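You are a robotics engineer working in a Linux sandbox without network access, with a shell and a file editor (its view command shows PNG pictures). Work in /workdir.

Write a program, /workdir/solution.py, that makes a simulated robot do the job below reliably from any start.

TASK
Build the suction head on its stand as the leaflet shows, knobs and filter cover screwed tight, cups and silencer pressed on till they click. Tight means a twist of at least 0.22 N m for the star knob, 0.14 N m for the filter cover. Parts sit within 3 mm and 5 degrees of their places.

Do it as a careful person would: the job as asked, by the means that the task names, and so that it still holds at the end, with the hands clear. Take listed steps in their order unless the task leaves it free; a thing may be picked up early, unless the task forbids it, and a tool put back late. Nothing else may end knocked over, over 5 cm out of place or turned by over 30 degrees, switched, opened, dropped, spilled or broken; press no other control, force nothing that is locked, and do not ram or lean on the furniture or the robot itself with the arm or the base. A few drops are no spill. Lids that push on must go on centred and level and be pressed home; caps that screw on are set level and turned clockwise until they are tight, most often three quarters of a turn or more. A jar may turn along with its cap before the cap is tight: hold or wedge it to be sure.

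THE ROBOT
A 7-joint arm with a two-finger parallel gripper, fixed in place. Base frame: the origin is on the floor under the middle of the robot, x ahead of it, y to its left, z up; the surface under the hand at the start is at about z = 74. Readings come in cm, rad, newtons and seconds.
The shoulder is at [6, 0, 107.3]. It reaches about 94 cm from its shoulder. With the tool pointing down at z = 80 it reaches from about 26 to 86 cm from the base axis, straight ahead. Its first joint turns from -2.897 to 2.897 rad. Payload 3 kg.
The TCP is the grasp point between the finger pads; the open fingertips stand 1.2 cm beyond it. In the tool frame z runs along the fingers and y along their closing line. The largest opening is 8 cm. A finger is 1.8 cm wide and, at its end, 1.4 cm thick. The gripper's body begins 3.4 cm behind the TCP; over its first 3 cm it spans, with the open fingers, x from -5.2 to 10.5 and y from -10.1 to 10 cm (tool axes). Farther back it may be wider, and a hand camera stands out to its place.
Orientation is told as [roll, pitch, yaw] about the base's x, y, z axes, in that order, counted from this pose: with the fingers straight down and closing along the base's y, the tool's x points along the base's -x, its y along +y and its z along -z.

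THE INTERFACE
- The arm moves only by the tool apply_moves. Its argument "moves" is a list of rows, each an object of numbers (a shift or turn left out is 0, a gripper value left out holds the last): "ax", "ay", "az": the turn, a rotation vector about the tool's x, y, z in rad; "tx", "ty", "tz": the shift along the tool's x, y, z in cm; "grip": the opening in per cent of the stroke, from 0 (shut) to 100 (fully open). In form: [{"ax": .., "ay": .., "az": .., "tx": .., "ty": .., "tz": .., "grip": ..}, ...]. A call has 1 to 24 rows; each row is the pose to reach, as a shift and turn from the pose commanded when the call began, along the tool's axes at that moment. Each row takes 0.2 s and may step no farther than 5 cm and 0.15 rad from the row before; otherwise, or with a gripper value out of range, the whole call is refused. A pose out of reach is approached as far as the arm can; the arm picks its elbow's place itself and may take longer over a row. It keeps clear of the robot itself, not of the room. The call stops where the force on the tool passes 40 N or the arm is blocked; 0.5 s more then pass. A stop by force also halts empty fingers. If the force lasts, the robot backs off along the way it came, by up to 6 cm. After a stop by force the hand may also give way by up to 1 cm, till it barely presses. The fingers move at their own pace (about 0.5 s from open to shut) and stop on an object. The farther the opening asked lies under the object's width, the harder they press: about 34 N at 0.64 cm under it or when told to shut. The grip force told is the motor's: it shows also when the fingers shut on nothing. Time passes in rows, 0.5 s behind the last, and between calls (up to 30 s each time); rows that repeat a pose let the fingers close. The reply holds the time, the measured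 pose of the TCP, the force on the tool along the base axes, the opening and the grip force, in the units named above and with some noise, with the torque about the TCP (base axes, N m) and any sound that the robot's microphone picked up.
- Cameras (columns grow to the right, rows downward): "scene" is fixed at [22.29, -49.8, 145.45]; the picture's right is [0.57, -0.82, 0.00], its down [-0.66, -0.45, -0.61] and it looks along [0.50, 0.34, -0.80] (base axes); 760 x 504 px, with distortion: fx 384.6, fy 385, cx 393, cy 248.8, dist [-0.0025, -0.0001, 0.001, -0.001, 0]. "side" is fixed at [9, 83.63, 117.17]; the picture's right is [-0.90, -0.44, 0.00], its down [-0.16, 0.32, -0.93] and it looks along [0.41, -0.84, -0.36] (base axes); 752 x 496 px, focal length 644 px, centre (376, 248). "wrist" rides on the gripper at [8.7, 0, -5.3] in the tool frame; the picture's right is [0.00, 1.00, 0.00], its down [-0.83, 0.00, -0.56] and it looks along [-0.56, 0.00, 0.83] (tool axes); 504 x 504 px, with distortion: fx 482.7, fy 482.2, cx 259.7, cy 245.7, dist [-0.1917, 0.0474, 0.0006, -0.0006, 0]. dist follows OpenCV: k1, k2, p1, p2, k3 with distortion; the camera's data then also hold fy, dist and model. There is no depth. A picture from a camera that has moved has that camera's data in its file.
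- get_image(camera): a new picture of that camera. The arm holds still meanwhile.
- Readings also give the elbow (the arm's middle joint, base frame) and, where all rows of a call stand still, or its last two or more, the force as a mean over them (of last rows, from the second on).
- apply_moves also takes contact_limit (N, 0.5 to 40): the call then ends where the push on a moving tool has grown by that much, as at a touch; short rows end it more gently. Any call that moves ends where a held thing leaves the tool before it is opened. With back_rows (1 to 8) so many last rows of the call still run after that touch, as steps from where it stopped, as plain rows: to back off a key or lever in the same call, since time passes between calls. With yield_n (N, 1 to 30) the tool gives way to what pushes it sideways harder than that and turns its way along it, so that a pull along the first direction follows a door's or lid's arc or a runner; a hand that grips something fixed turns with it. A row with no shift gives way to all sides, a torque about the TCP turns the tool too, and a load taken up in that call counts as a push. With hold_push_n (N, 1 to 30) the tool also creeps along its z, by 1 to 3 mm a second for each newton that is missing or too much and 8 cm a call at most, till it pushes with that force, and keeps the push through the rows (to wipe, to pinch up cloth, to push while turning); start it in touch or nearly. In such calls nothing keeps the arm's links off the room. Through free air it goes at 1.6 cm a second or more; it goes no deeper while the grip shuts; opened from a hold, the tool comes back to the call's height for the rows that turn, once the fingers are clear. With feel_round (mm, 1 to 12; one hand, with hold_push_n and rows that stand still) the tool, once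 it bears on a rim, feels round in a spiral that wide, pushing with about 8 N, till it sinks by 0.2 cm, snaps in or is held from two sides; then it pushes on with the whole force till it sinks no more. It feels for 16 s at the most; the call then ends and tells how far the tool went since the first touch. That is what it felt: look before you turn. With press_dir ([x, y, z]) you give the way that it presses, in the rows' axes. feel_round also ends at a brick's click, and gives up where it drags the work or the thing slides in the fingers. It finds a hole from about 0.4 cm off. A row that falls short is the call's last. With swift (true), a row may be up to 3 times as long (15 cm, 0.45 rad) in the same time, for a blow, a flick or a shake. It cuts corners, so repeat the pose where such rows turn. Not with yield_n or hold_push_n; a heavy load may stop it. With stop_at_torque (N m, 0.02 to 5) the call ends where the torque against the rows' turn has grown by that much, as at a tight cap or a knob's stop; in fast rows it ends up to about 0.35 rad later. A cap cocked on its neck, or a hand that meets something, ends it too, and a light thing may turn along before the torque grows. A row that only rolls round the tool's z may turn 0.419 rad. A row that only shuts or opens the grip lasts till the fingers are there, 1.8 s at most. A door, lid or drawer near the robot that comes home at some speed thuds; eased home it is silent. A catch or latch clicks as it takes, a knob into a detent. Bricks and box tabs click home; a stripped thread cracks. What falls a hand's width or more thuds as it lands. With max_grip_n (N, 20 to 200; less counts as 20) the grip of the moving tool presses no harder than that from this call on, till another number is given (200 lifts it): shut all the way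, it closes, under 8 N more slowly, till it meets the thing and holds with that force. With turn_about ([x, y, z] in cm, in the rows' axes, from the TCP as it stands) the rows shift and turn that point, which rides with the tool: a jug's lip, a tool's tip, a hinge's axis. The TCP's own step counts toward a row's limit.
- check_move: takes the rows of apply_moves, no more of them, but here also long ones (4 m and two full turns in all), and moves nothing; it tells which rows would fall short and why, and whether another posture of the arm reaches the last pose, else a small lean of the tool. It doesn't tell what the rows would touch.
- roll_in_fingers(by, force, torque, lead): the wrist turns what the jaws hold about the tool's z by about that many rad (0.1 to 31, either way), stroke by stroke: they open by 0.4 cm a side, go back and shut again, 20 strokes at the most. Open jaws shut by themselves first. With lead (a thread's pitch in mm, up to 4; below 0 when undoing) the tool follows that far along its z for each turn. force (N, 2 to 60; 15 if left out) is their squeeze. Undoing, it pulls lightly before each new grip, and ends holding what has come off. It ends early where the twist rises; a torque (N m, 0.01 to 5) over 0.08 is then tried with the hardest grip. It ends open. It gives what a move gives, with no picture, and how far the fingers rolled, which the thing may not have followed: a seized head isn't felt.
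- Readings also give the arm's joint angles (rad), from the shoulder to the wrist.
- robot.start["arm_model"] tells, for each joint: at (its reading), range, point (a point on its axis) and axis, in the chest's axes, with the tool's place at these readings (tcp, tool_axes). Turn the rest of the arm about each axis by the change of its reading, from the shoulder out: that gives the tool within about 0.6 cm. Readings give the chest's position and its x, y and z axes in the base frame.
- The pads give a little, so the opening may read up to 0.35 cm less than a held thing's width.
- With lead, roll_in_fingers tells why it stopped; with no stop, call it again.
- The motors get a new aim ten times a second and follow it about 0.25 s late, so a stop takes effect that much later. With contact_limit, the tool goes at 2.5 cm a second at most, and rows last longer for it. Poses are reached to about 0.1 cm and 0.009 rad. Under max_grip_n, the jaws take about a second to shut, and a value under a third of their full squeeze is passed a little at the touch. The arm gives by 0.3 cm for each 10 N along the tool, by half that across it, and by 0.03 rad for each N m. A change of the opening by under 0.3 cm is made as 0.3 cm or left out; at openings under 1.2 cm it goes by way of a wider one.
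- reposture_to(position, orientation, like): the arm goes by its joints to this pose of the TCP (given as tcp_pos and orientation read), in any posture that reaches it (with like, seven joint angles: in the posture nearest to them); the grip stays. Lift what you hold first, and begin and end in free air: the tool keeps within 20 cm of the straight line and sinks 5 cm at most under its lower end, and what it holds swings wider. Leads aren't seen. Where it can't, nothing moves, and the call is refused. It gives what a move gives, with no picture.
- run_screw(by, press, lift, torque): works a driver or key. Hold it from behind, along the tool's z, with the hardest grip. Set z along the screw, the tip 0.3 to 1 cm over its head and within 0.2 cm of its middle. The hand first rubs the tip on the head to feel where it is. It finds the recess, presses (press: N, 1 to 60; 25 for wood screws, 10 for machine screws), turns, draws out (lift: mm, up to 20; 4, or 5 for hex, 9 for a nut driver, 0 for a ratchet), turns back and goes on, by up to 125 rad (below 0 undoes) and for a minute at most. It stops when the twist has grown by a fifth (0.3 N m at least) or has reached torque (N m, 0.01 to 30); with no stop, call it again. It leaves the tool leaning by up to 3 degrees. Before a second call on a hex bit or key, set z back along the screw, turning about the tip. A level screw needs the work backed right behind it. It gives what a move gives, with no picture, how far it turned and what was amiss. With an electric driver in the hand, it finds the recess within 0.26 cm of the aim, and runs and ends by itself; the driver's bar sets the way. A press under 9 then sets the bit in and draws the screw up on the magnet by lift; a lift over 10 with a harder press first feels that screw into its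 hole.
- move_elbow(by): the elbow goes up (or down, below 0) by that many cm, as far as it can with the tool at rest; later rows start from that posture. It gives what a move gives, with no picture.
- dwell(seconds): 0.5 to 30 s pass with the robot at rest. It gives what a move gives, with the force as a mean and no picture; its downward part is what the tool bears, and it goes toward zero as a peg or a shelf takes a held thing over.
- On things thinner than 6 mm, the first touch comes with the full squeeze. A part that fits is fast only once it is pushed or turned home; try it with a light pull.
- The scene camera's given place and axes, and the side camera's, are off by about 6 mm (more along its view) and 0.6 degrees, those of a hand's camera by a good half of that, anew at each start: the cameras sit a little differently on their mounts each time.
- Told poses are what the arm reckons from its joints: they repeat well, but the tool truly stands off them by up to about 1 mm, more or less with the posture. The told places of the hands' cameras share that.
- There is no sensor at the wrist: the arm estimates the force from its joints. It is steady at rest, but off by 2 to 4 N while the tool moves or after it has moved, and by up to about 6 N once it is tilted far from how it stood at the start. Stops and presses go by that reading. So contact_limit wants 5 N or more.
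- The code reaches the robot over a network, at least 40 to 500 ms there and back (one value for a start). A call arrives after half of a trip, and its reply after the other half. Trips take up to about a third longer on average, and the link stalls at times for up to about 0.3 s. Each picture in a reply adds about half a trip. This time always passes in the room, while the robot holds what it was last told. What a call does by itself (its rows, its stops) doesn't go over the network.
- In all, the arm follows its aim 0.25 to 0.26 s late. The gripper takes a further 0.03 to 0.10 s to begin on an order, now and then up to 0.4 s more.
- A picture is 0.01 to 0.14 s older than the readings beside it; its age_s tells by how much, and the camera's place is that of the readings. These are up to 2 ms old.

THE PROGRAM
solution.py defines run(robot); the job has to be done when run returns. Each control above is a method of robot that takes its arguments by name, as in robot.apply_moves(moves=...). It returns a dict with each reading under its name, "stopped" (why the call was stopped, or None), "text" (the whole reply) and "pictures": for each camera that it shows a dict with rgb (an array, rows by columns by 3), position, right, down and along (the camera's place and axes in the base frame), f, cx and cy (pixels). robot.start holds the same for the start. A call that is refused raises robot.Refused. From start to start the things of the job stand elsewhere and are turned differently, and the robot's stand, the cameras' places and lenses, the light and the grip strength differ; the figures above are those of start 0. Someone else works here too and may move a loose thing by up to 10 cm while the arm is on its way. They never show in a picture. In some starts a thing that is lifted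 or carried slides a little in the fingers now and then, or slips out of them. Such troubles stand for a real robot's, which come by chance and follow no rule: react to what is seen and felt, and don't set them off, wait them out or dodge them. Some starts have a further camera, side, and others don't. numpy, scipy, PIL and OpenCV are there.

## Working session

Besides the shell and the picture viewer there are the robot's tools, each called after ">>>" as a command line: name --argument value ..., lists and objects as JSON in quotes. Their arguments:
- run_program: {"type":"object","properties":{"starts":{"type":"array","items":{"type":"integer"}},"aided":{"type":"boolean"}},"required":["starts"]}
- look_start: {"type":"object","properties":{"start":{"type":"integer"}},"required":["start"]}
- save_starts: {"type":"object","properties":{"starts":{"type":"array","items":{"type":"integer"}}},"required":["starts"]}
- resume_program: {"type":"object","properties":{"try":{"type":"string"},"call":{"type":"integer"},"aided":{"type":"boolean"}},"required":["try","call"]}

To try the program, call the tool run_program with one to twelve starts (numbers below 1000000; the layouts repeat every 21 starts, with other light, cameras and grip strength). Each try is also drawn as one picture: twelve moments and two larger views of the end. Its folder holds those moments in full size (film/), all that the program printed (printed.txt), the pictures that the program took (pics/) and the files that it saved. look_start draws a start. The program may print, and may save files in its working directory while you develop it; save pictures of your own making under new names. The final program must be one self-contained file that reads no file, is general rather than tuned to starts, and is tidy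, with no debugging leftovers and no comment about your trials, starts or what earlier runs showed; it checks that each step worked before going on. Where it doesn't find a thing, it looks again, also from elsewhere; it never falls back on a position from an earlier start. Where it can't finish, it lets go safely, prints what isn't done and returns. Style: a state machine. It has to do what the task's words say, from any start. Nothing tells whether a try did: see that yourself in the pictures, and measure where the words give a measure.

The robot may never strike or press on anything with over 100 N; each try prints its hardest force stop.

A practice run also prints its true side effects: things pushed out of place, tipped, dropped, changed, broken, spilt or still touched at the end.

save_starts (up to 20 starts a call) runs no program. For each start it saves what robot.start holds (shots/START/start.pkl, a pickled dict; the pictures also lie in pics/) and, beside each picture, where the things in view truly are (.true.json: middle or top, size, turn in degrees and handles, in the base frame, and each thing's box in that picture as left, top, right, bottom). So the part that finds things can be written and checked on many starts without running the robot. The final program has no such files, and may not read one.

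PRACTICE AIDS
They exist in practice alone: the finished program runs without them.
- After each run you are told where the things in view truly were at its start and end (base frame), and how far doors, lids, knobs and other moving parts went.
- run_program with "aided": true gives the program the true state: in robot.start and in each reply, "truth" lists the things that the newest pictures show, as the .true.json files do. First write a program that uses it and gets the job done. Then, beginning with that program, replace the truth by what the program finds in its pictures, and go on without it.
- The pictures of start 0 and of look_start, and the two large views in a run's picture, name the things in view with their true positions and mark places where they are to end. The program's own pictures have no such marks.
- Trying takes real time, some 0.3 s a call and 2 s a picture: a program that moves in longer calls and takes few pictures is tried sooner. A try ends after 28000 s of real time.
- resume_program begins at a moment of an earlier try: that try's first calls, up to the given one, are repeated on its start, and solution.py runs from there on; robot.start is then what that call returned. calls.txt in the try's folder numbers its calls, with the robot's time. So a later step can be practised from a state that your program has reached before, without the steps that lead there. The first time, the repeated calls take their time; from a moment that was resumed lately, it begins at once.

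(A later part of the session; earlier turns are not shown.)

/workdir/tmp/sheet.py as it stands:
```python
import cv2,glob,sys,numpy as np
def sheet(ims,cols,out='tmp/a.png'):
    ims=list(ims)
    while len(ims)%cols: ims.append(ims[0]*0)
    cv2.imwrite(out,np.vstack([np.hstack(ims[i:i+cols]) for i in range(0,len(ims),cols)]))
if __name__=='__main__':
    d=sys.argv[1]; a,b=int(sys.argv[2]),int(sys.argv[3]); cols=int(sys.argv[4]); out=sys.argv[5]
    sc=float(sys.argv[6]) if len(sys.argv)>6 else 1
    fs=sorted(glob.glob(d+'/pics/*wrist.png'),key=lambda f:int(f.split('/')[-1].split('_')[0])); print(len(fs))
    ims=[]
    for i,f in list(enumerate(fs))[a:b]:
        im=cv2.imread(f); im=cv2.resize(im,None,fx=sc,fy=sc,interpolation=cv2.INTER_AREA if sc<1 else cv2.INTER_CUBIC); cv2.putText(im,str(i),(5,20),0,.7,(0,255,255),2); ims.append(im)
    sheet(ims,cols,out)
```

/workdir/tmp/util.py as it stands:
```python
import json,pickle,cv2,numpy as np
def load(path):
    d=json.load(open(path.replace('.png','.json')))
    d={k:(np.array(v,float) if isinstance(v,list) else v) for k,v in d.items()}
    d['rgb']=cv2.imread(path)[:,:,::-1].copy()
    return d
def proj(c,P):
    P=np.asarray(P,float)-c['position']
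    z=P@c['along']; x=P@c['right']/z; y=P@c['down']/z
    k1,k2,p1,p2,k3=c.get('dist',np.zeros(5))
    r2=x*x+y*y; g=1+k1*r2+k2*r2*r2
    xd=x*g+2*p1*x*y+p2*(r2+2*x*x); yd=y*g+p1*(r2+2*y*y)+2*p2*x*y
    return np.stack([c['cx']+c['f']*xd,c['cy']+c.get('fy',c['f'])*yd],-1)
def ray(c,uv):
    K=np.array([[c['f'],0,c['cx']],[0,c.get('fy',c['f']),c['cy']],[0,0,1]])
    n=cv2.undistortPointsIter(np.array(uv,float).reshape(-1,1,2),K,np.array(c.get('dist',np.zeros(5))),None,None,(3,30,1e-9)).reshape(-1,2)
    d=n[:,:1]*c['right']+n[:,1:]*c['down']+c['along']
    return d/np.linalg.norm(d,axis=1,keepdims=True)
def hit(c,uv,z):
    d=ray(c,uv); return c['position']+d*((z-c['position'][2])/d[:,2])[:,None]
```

View /workdir/tmp/a.png

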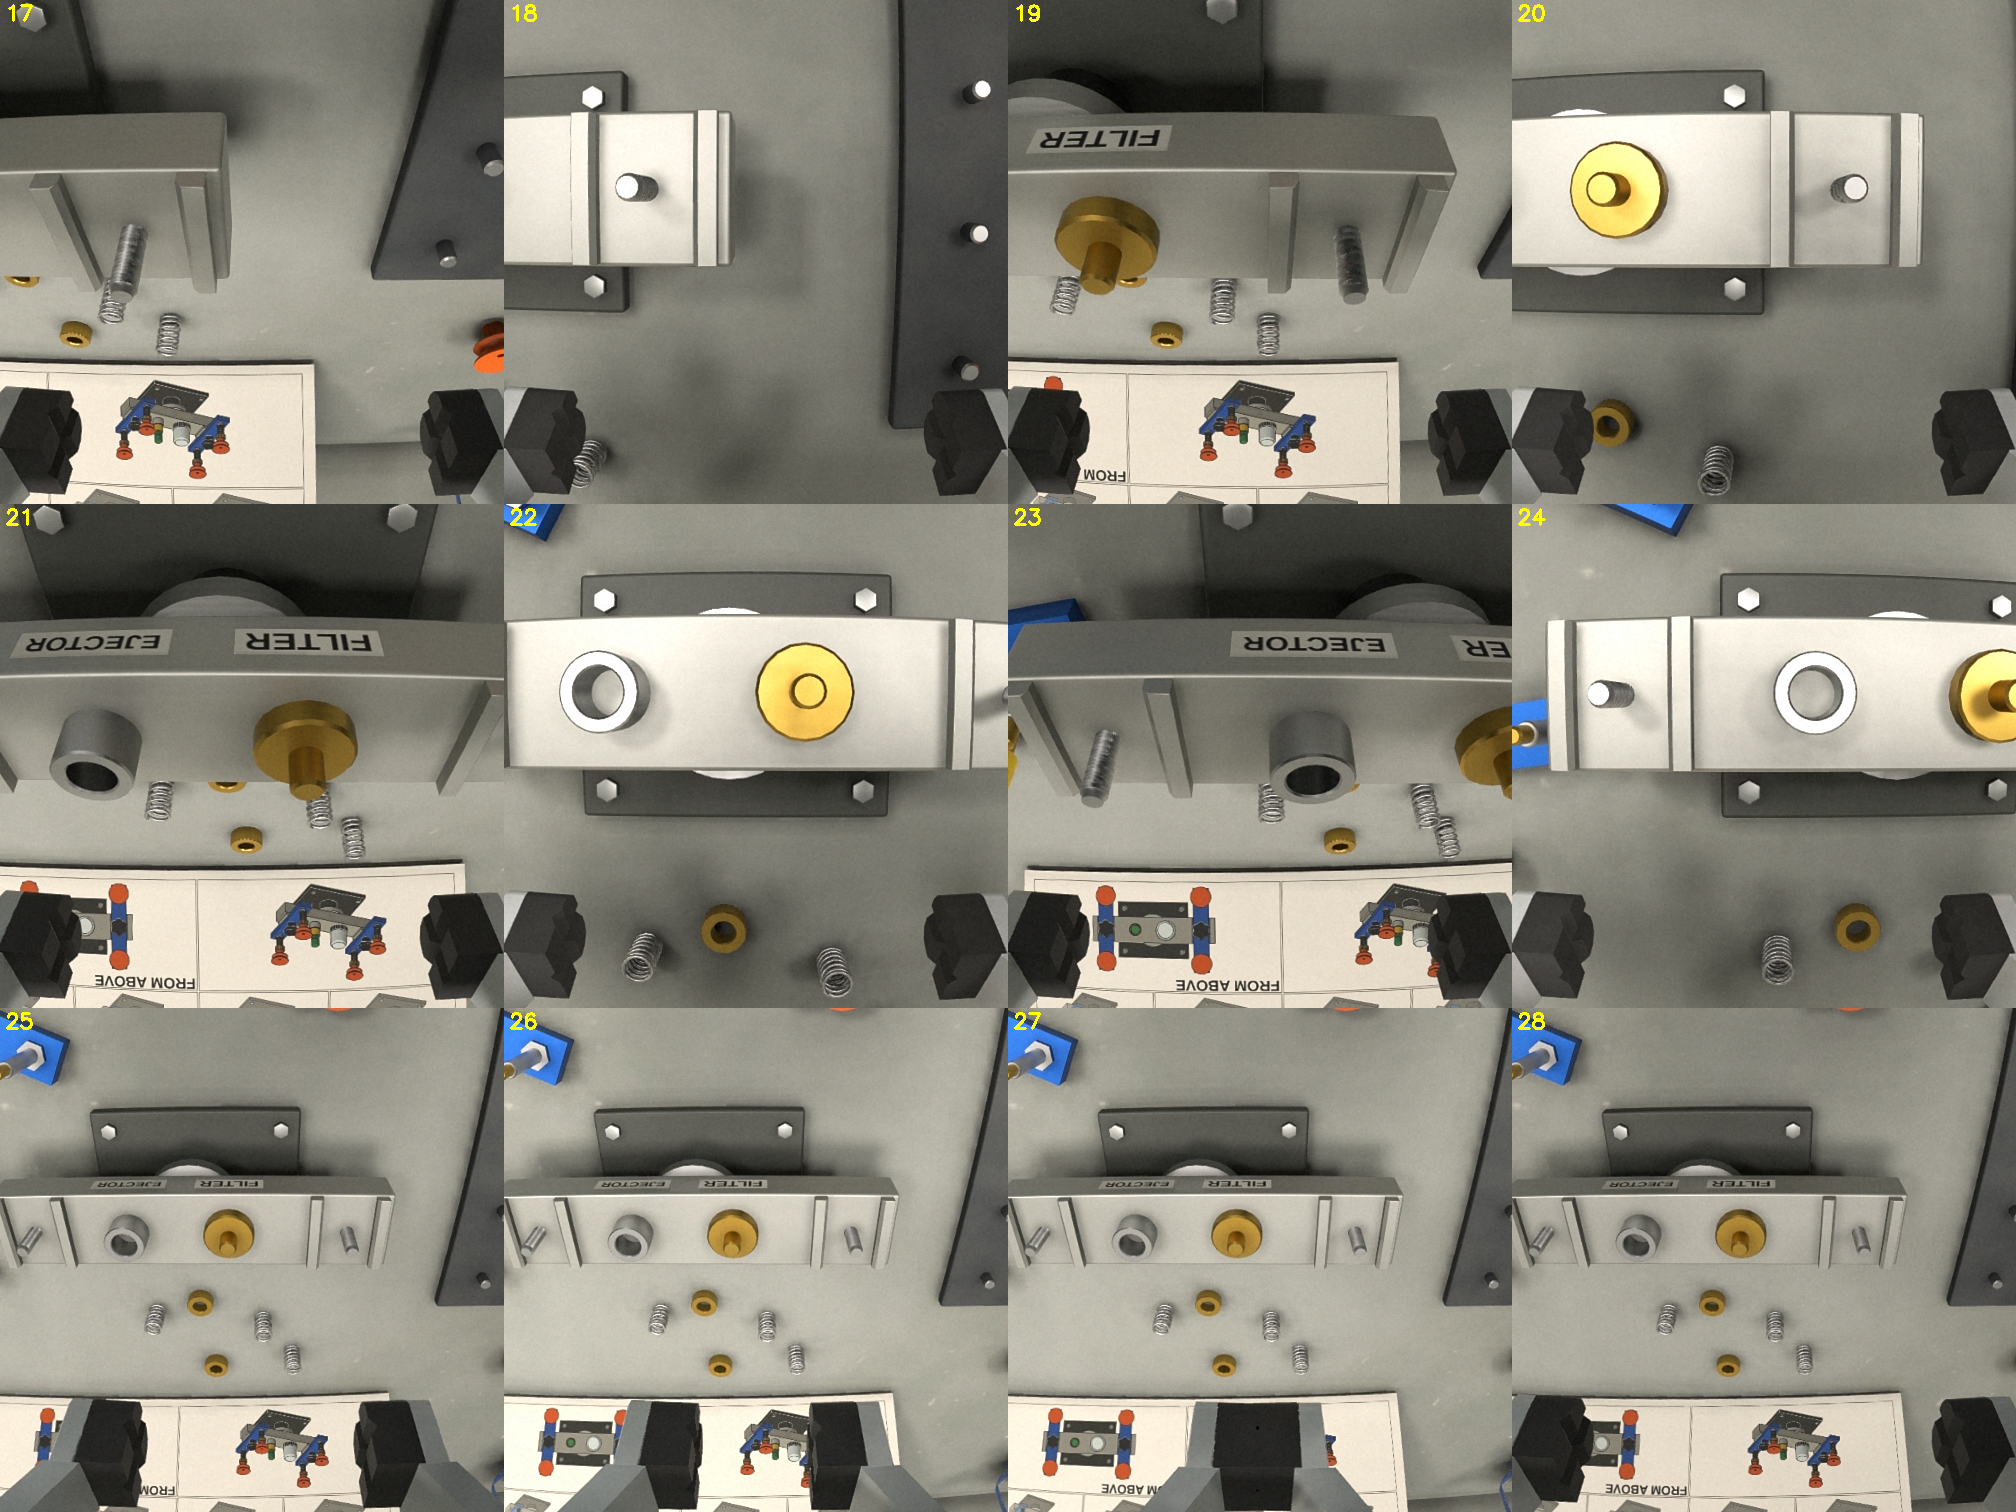

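View /workdir/tmp/b.png

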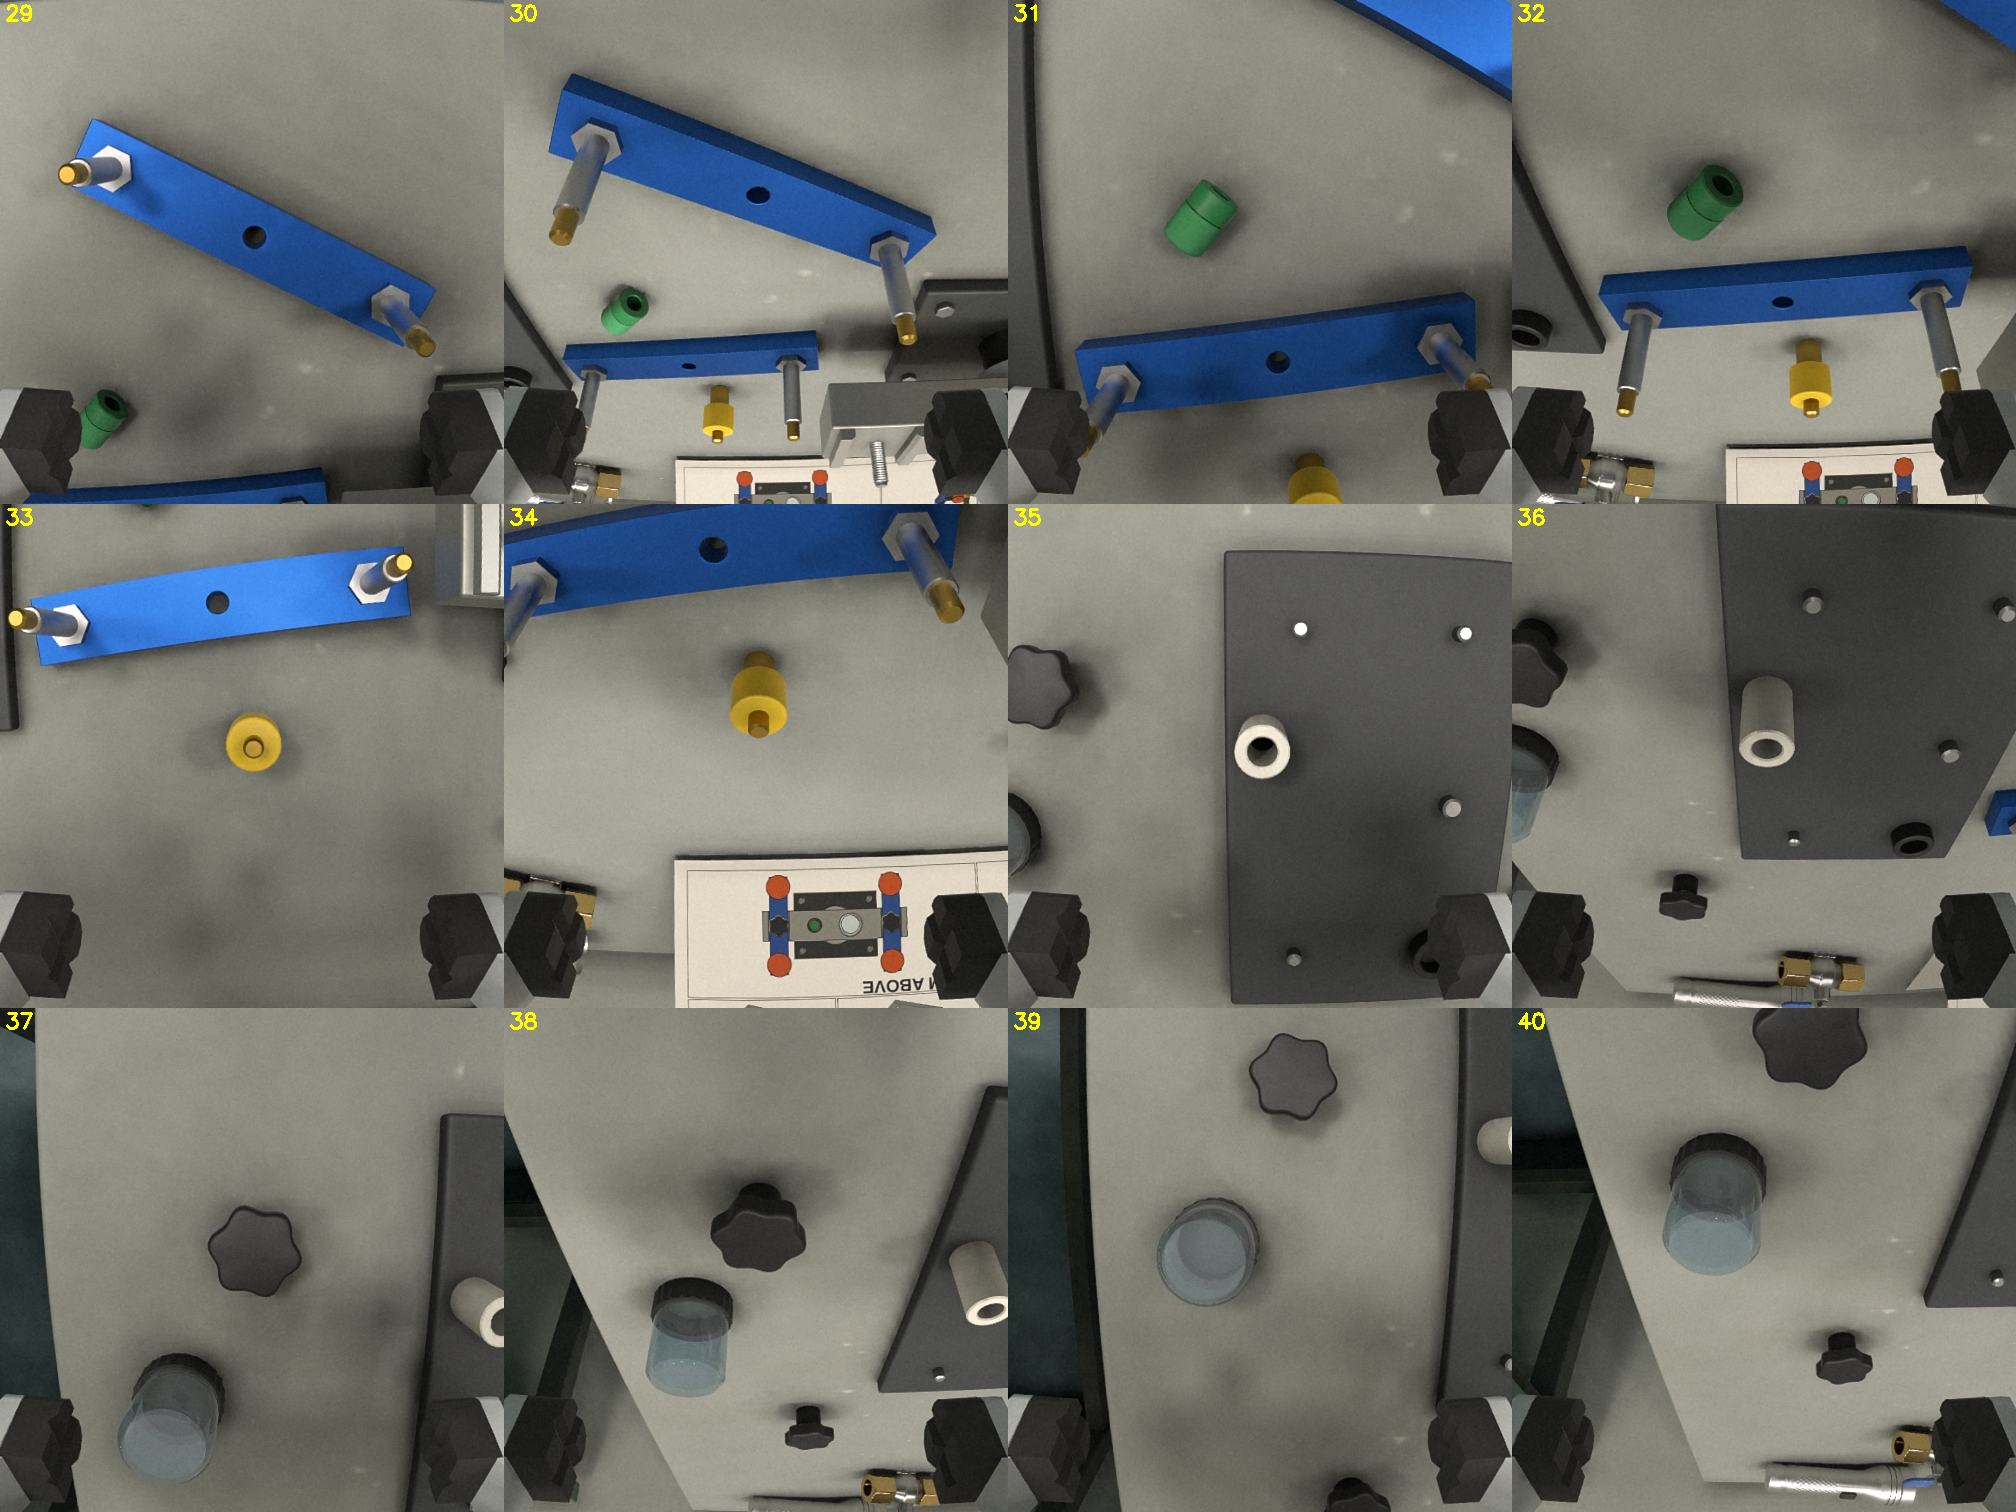

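```bash
cd /workdir; python3 -c "
import sys; sys.path.insert(0,'tmp')
from sheet import *
fs=sorted(glob.glob('runs/004_start0/pics/*wrist.png'))
ims=[cv2.resize(cv2.imread(f)[150:320,170:340],None,fx=3,fy=3,interpolation=cv2.INTER_CUBIC) for f in fs[41:47]]
g=[ims[0],ims[2],ims[4],ims[1],ims[3],ims[5]]
sheet(g,3)
"
```

```text
(no output)
```

View /workdir/tmp/a.png

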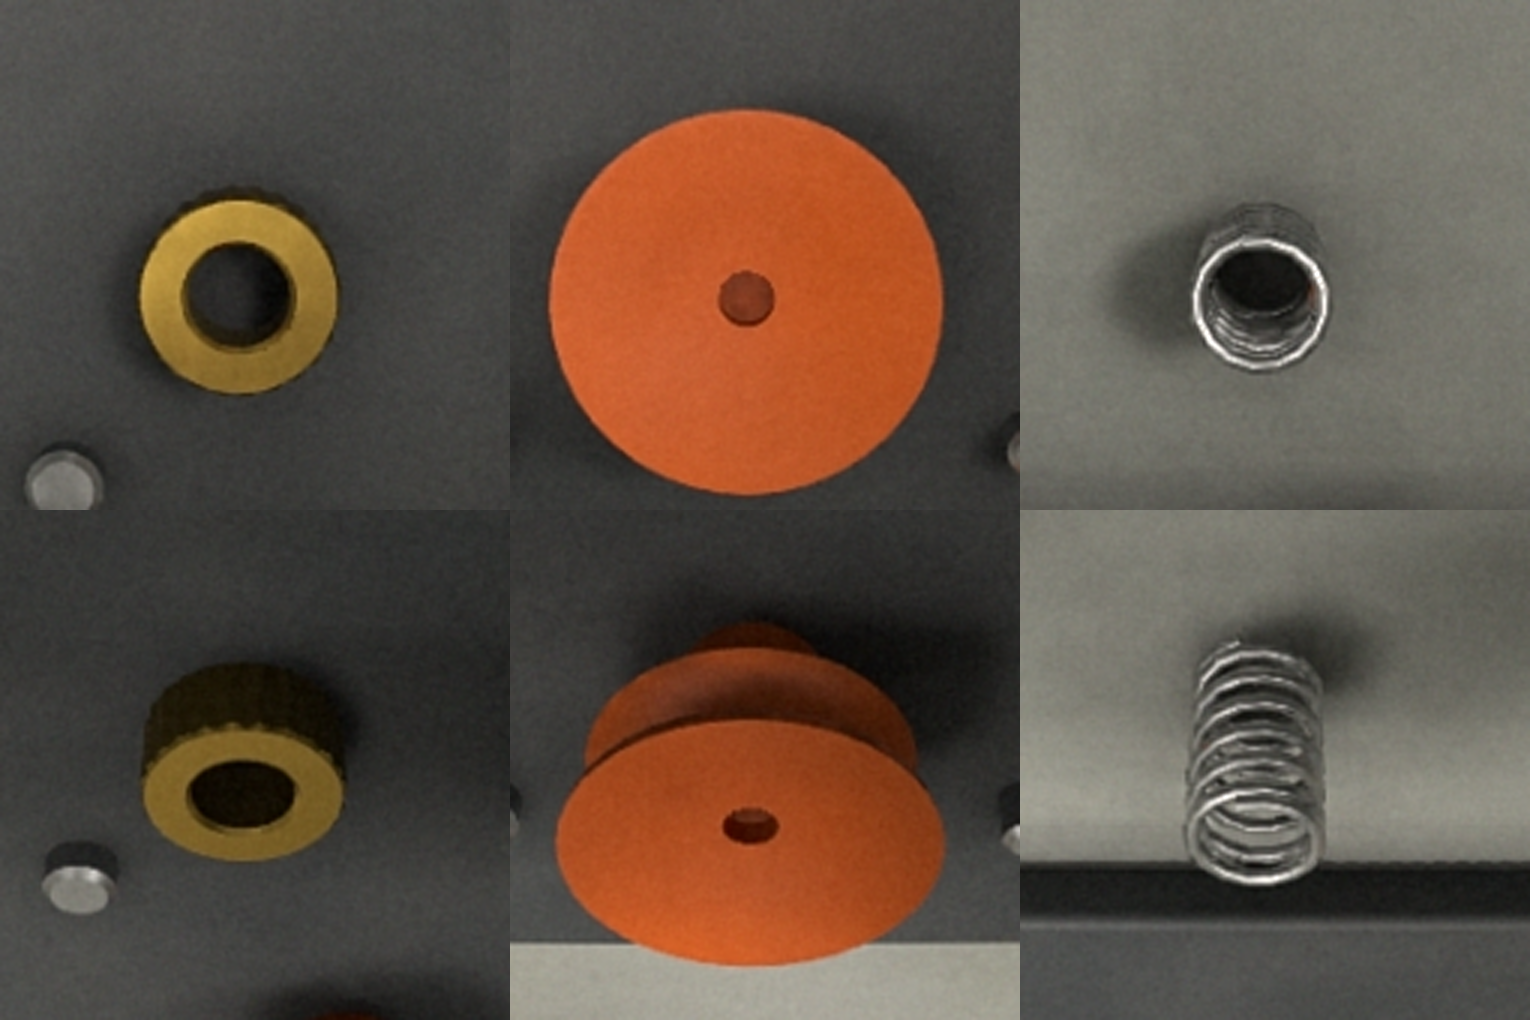

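```bash
cd /workdir; cat > tmp/cal.py <<'EOF'
import sys,glob; sys.path.insert(0,'/workdir/tmp')
from util import *
from scipy.spatial.transform import Rotation as Rot
from scipy.optimize import least_squares
def files(d): return sorted(glob.glob(d+'/pics/*wrist.png'),key=lambda f:int(f.split('/')[-1].split('_')[0]))
def camR(c):
    return Rot.from_matrix(np.stack([c['right'],c['down'],c['along']],1)).as_matrix()
def norm(c,uv):
    K=np.array([[c['f'],0,c['cx']],[0,c['fy'],c['cy']],[0,0,1]])
    n=cv2.undistortPointsIter(np.array(uv,float).reshape(-1,1,2),K,c['dist'],None,None,(3,30,1e-9)).reshape(-1,2)
    return np.c_[n,np.ones(len(n))]
def matches(cs):
    sift=cv2.SIFT_create(contrastThreshold=0.02,enable_precise_upscale=True); F=[]
    for c in cs:
        m=np.full((504,504),255,np.uint8); m[380:,:95]=0; m[380:,410:]=0
        k,d=sift.detectAndCompute(cv2.cvtColor(c['rgb'],cv2.COLOR_RGB2GRAY),m)
        F.append((norm(c,[x.pt for x in k]),d))
    M=[]
    bf=cv2.BFMatcher()
    for i in range(len(cs)):
        for j in range(i):
            if np.linalg.norm(cs[i]['position']-cs[j]['position'])<2: continue
            mm=[(a.queryIdx,a.trainIdx) for a,b in bf.knnMatch(F[i][1],F[j][1],k=2) if a.distance<.7*b.distance]
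            for a,b in mm: M.append((i,j,*F[i][0][a],*F[j][0][b]))
    return np.array(M)
def res(x,cs,M,full=False):
    dR=Rot.from_rotvec(x[3:]).as_matrix()
    Rs=np.array([camR(c) for c in cs]); ps=np.array([c['position'] for c in cs])+Rs@x[:3]; Rs=Rs@dR
    i,j=M[:,0].astype(int),M[:,1].astype(int)
    a=np.einsum('nij,nj->ni',Rs[i],M[:,2:5]); b=np.einsum('nij,nj->ni',Rs[j],M[:,5:8]); t=ps[j]-ps[i]
    e=np.einsum('ni,ni->n',np.cross(a,b),t)/np.sqrt((np.cross(a,t)**2).sum(1)+(np.cross(b,t)**2).sum(1))*482
    if full:
        n=np.cross(a,b); s=np.einsum('ni,ni->n',np.cross(t,b),n)/(n*n).sum(1)
        return e,ps[i]+a*s[:,None]
    return e
def calib(cs,M):
    e,P=res(np.zeros(6),cs,M,True)
    M=M[(abs(e)<20)&(P[:,2]>70)&(P[:,2]<105)]
    x=np.zeros(6)
    for s in (4,1.5,.5):
        x=least_squares(res,x,args=(cs,M),loss='cauchy',f_scale=s,x_scale=[1,1,1,.03,.03,.03]).x
    e=res(x,cs,M)
    return x,len(M),np.median(abs(e))
def fix(c,x):
    R=camR(c); c=dict(c); c['position']=c['position']+R@x[:3]; R=R@Rot.from_rotvec(x[3:]).as_matrix()
    c['right'],c['down'],c['along']=R.T; return c
if __name__=='__main__':
    np.set_printoptions(precision=4,suppress=True)
    cs=[load(f) for f in files('runs/004_start0')][1:]
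    cs=cs[:25]+cs[28:]
    M=matches(cs)
    print(calib(cs,M))
    for sel in (range(0,14),range(0,14,2),range(1,14,2),range(14,43),range(0,43,2),range(1,43,2)):
        k=np.isin(M[:,0],sel)&np.isin(M[:,1],sel); print(sel,calib(cs,M[k]))
EOF
python3 tmp/cal.py
```

```text
(array([ 0.166 , -0.1488, -0.2957,  0.0036,  0.0057, -0.0028]), 3699, np.float64(0.5271095129138368))
range(0, 14) (array([ 0.1389, -0.1348, -0.3604,  0.0031,  0.0068, -0.0049]), 862, np.float64(0.9337505267243881))
range(0, 14, 2) (array([ 0.2382, -0.0068, -4.9896,  0.0042,  0.0045,  0.0057]), 438, np.float64(0.533046536148611))
range(1, 14, 2) (array([ -7.1584, -98.0373,  57.1683,  -0.0039,   0.0791,  -0.1123]), 155, np.float64(3.4150513427104214))
range(14, 43) (array([ 0.2766, -0.2212, -0.2748,  0.0045,  0.0056, -0.0023]), 1475, np.float64(0.29119404828172935))
range(0, 43, 2) (array([ 0.1743, -0.0439, -0.4688,  0.0058,  0.0056, -0.0025]), 1506, np.float64(0.3639310706994593))
range(1, 43, 2) (array([ 0.1846, -0.1837, -0.1115,  0.0039,  0.0053, -0.0057]), 520, np.float64(0.9545088281162832))
```

```bash
cd /workdir; cat > tmp/tri.py <<'EOF'
from cal import *
np.set_printoptions(precision=2,suppress=True)
X=np.array([0.2,-0.17,-0.29,0.004,0.0056,-0.0026])
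cs=[fix(load(f),X) for f in files('runs/004_start0')]
def tri(*obs):
    A=np.zeros((3,3));b=np.zeros(3)
    for i,u,v in obs:
        d=ray(cs[i],[[u%504,v%504]])[0]; M=np.eye(3)-np.outer(d,d); A+=M; b+=M@cs[i]['position']
    return np.linalg.solve(A,b)
if __name__=='__main__':
  for n,o in dict(stud1=[(17,121,296),(18,626,187),(20,1855,188),(19,1355,297)],stud1foot=[(17,134,230),(19,1346,231)],
    stud2=[(23,1093,800),(24,1601,694)],port=[(21,92,774),(22,597,691),(23,1313,778),(24,1815,692)],
    spig=[(21,308,790),(22,810,690),(20,1602,187),(19,1098,284)],disc=[(21,305,748),(22,805,691),(20,1617,189)],
    bolt1=[(22,604,600),(24,1748,599),(21,47,520)],bolt2=[(22,865,599),(20,1734,95),(18,592,97),(21,401,518)],
    plate1=[(22,582,577),(24,1721,576),(25,91,1111)],plate2=[(22,890,577),(20,1763,72),(18,627,73),(25,300,1109)],plate3=[(22,887,815),(20,1763,312),(18,628,310)],
    beamc=[(17,222,172),(18,729,113),(19,1456,177),(20,1922,115)],beamlow=[(17,225,113),(19,1440,118)],
    rib1=[(18,571,112),(20,1771,111)],rib1b=[(18,586,112),(20,1789,111)],rib2=[(18,698,111),(20,1900,114)],rib2b=[(18,715,111),(20,1917,114)],
    tip1=[(29,66,174),(30,560,238)],tip2=[(29,426,347),(30,908,338)],hole=[(29,254,237),(30,758,195)],ac=[(29,93,120),(30,564,90)],ac2=[(29,434,291),(30,936,234)],nut=[(29,111,168),(30,595,148)],
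    ejt=[(33,253,747),(34,758,731),(32,1811,411)],ejb=[(33,253,743),(34,758,714),(32,1811,398)],
    cov=[(39,1206,1253),(40,1712,1244),(38,684,1371),(37,164,1446)],knob=[(37,254,1251),(38,758,1240),(39,1293,1076)],
    fil=[(35,1262,750),(36,1767,748)],peg=[(35,1300,628),(36,1813,604)]).items():
    print(n,tri(*o))
EOF
cd tmp; sed -i "s#'runs/#'/workdir/runs/#" tri.py; python3 tri.py
```

```text
stud1 [50.96  5.49 83.26]
stud1foot [50.85  5.51 81.03]
stud2 [ 50.99 -13.48  83.21]
port [50.94 -7.52 82.48]
spig [50.93 -1.48 82.94]
disc [50.92 -1.52 81.52]
bolt1 [46.75 -9.75 75.35]
bolt2 [46.75  1.66 75.41]
plate1 [ 45.49 -11.    74.54]
plate2 [45.51  2.96 74.56]
plate3 [56.38  2.95 74.6 ]
beamc [48.57  8.14 81.04]
beamlow [48.34  8.21 78.81]
rib1 [48.59  3.23 81.65]
rib1b [48.62  3.76 81.78]
rib2 [48.62  7.19 81.55]
rib2b [48.62  7.71 81.61]
tip1 [ 35.61 -25.62  80.12]
tip2 [ 41.44 -13.9   80.04]
hole [ 38.51 -19.76  75.11]
ac [ 33.59 -26.42  75.03]
ac2 [ 40.96 -11.75  74.95]
nut [ 35.57 -25.53  75.78]
ejt [ 58.91 -22.78  77.91]
ejb [ 58.85 -22.77  77.17]
cov [ 49.56 -58.04  78.18]
knob [ 42.61 -54.64  76.26]
fil [ 44.89 -45.36  77.89]
peg [ 40.41 -43.85  75.48]
```

```bash
cd /workdir; python3 -c "
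import sys; sys.path.insert(0,'tmp')
from sheet import *
fs=sorted(glob.glob('runs/004_start0/pics/*wrist.png'))
def g(i,u0): 
    im=cv2.imread(fs[i])[374:504,u0:u0+130]
    im=((im/255.)**.6*255).astype(np.uint8)
    return cv2.resize(im,None,fx=4,fy=4,interpolation=cv2.INTER_CUBIC)
sheet([g(37,0),g(25,40),g(27,190),g(37,374),g(25,340),g(26,290)],3)
"
```

```text
(no output)
```

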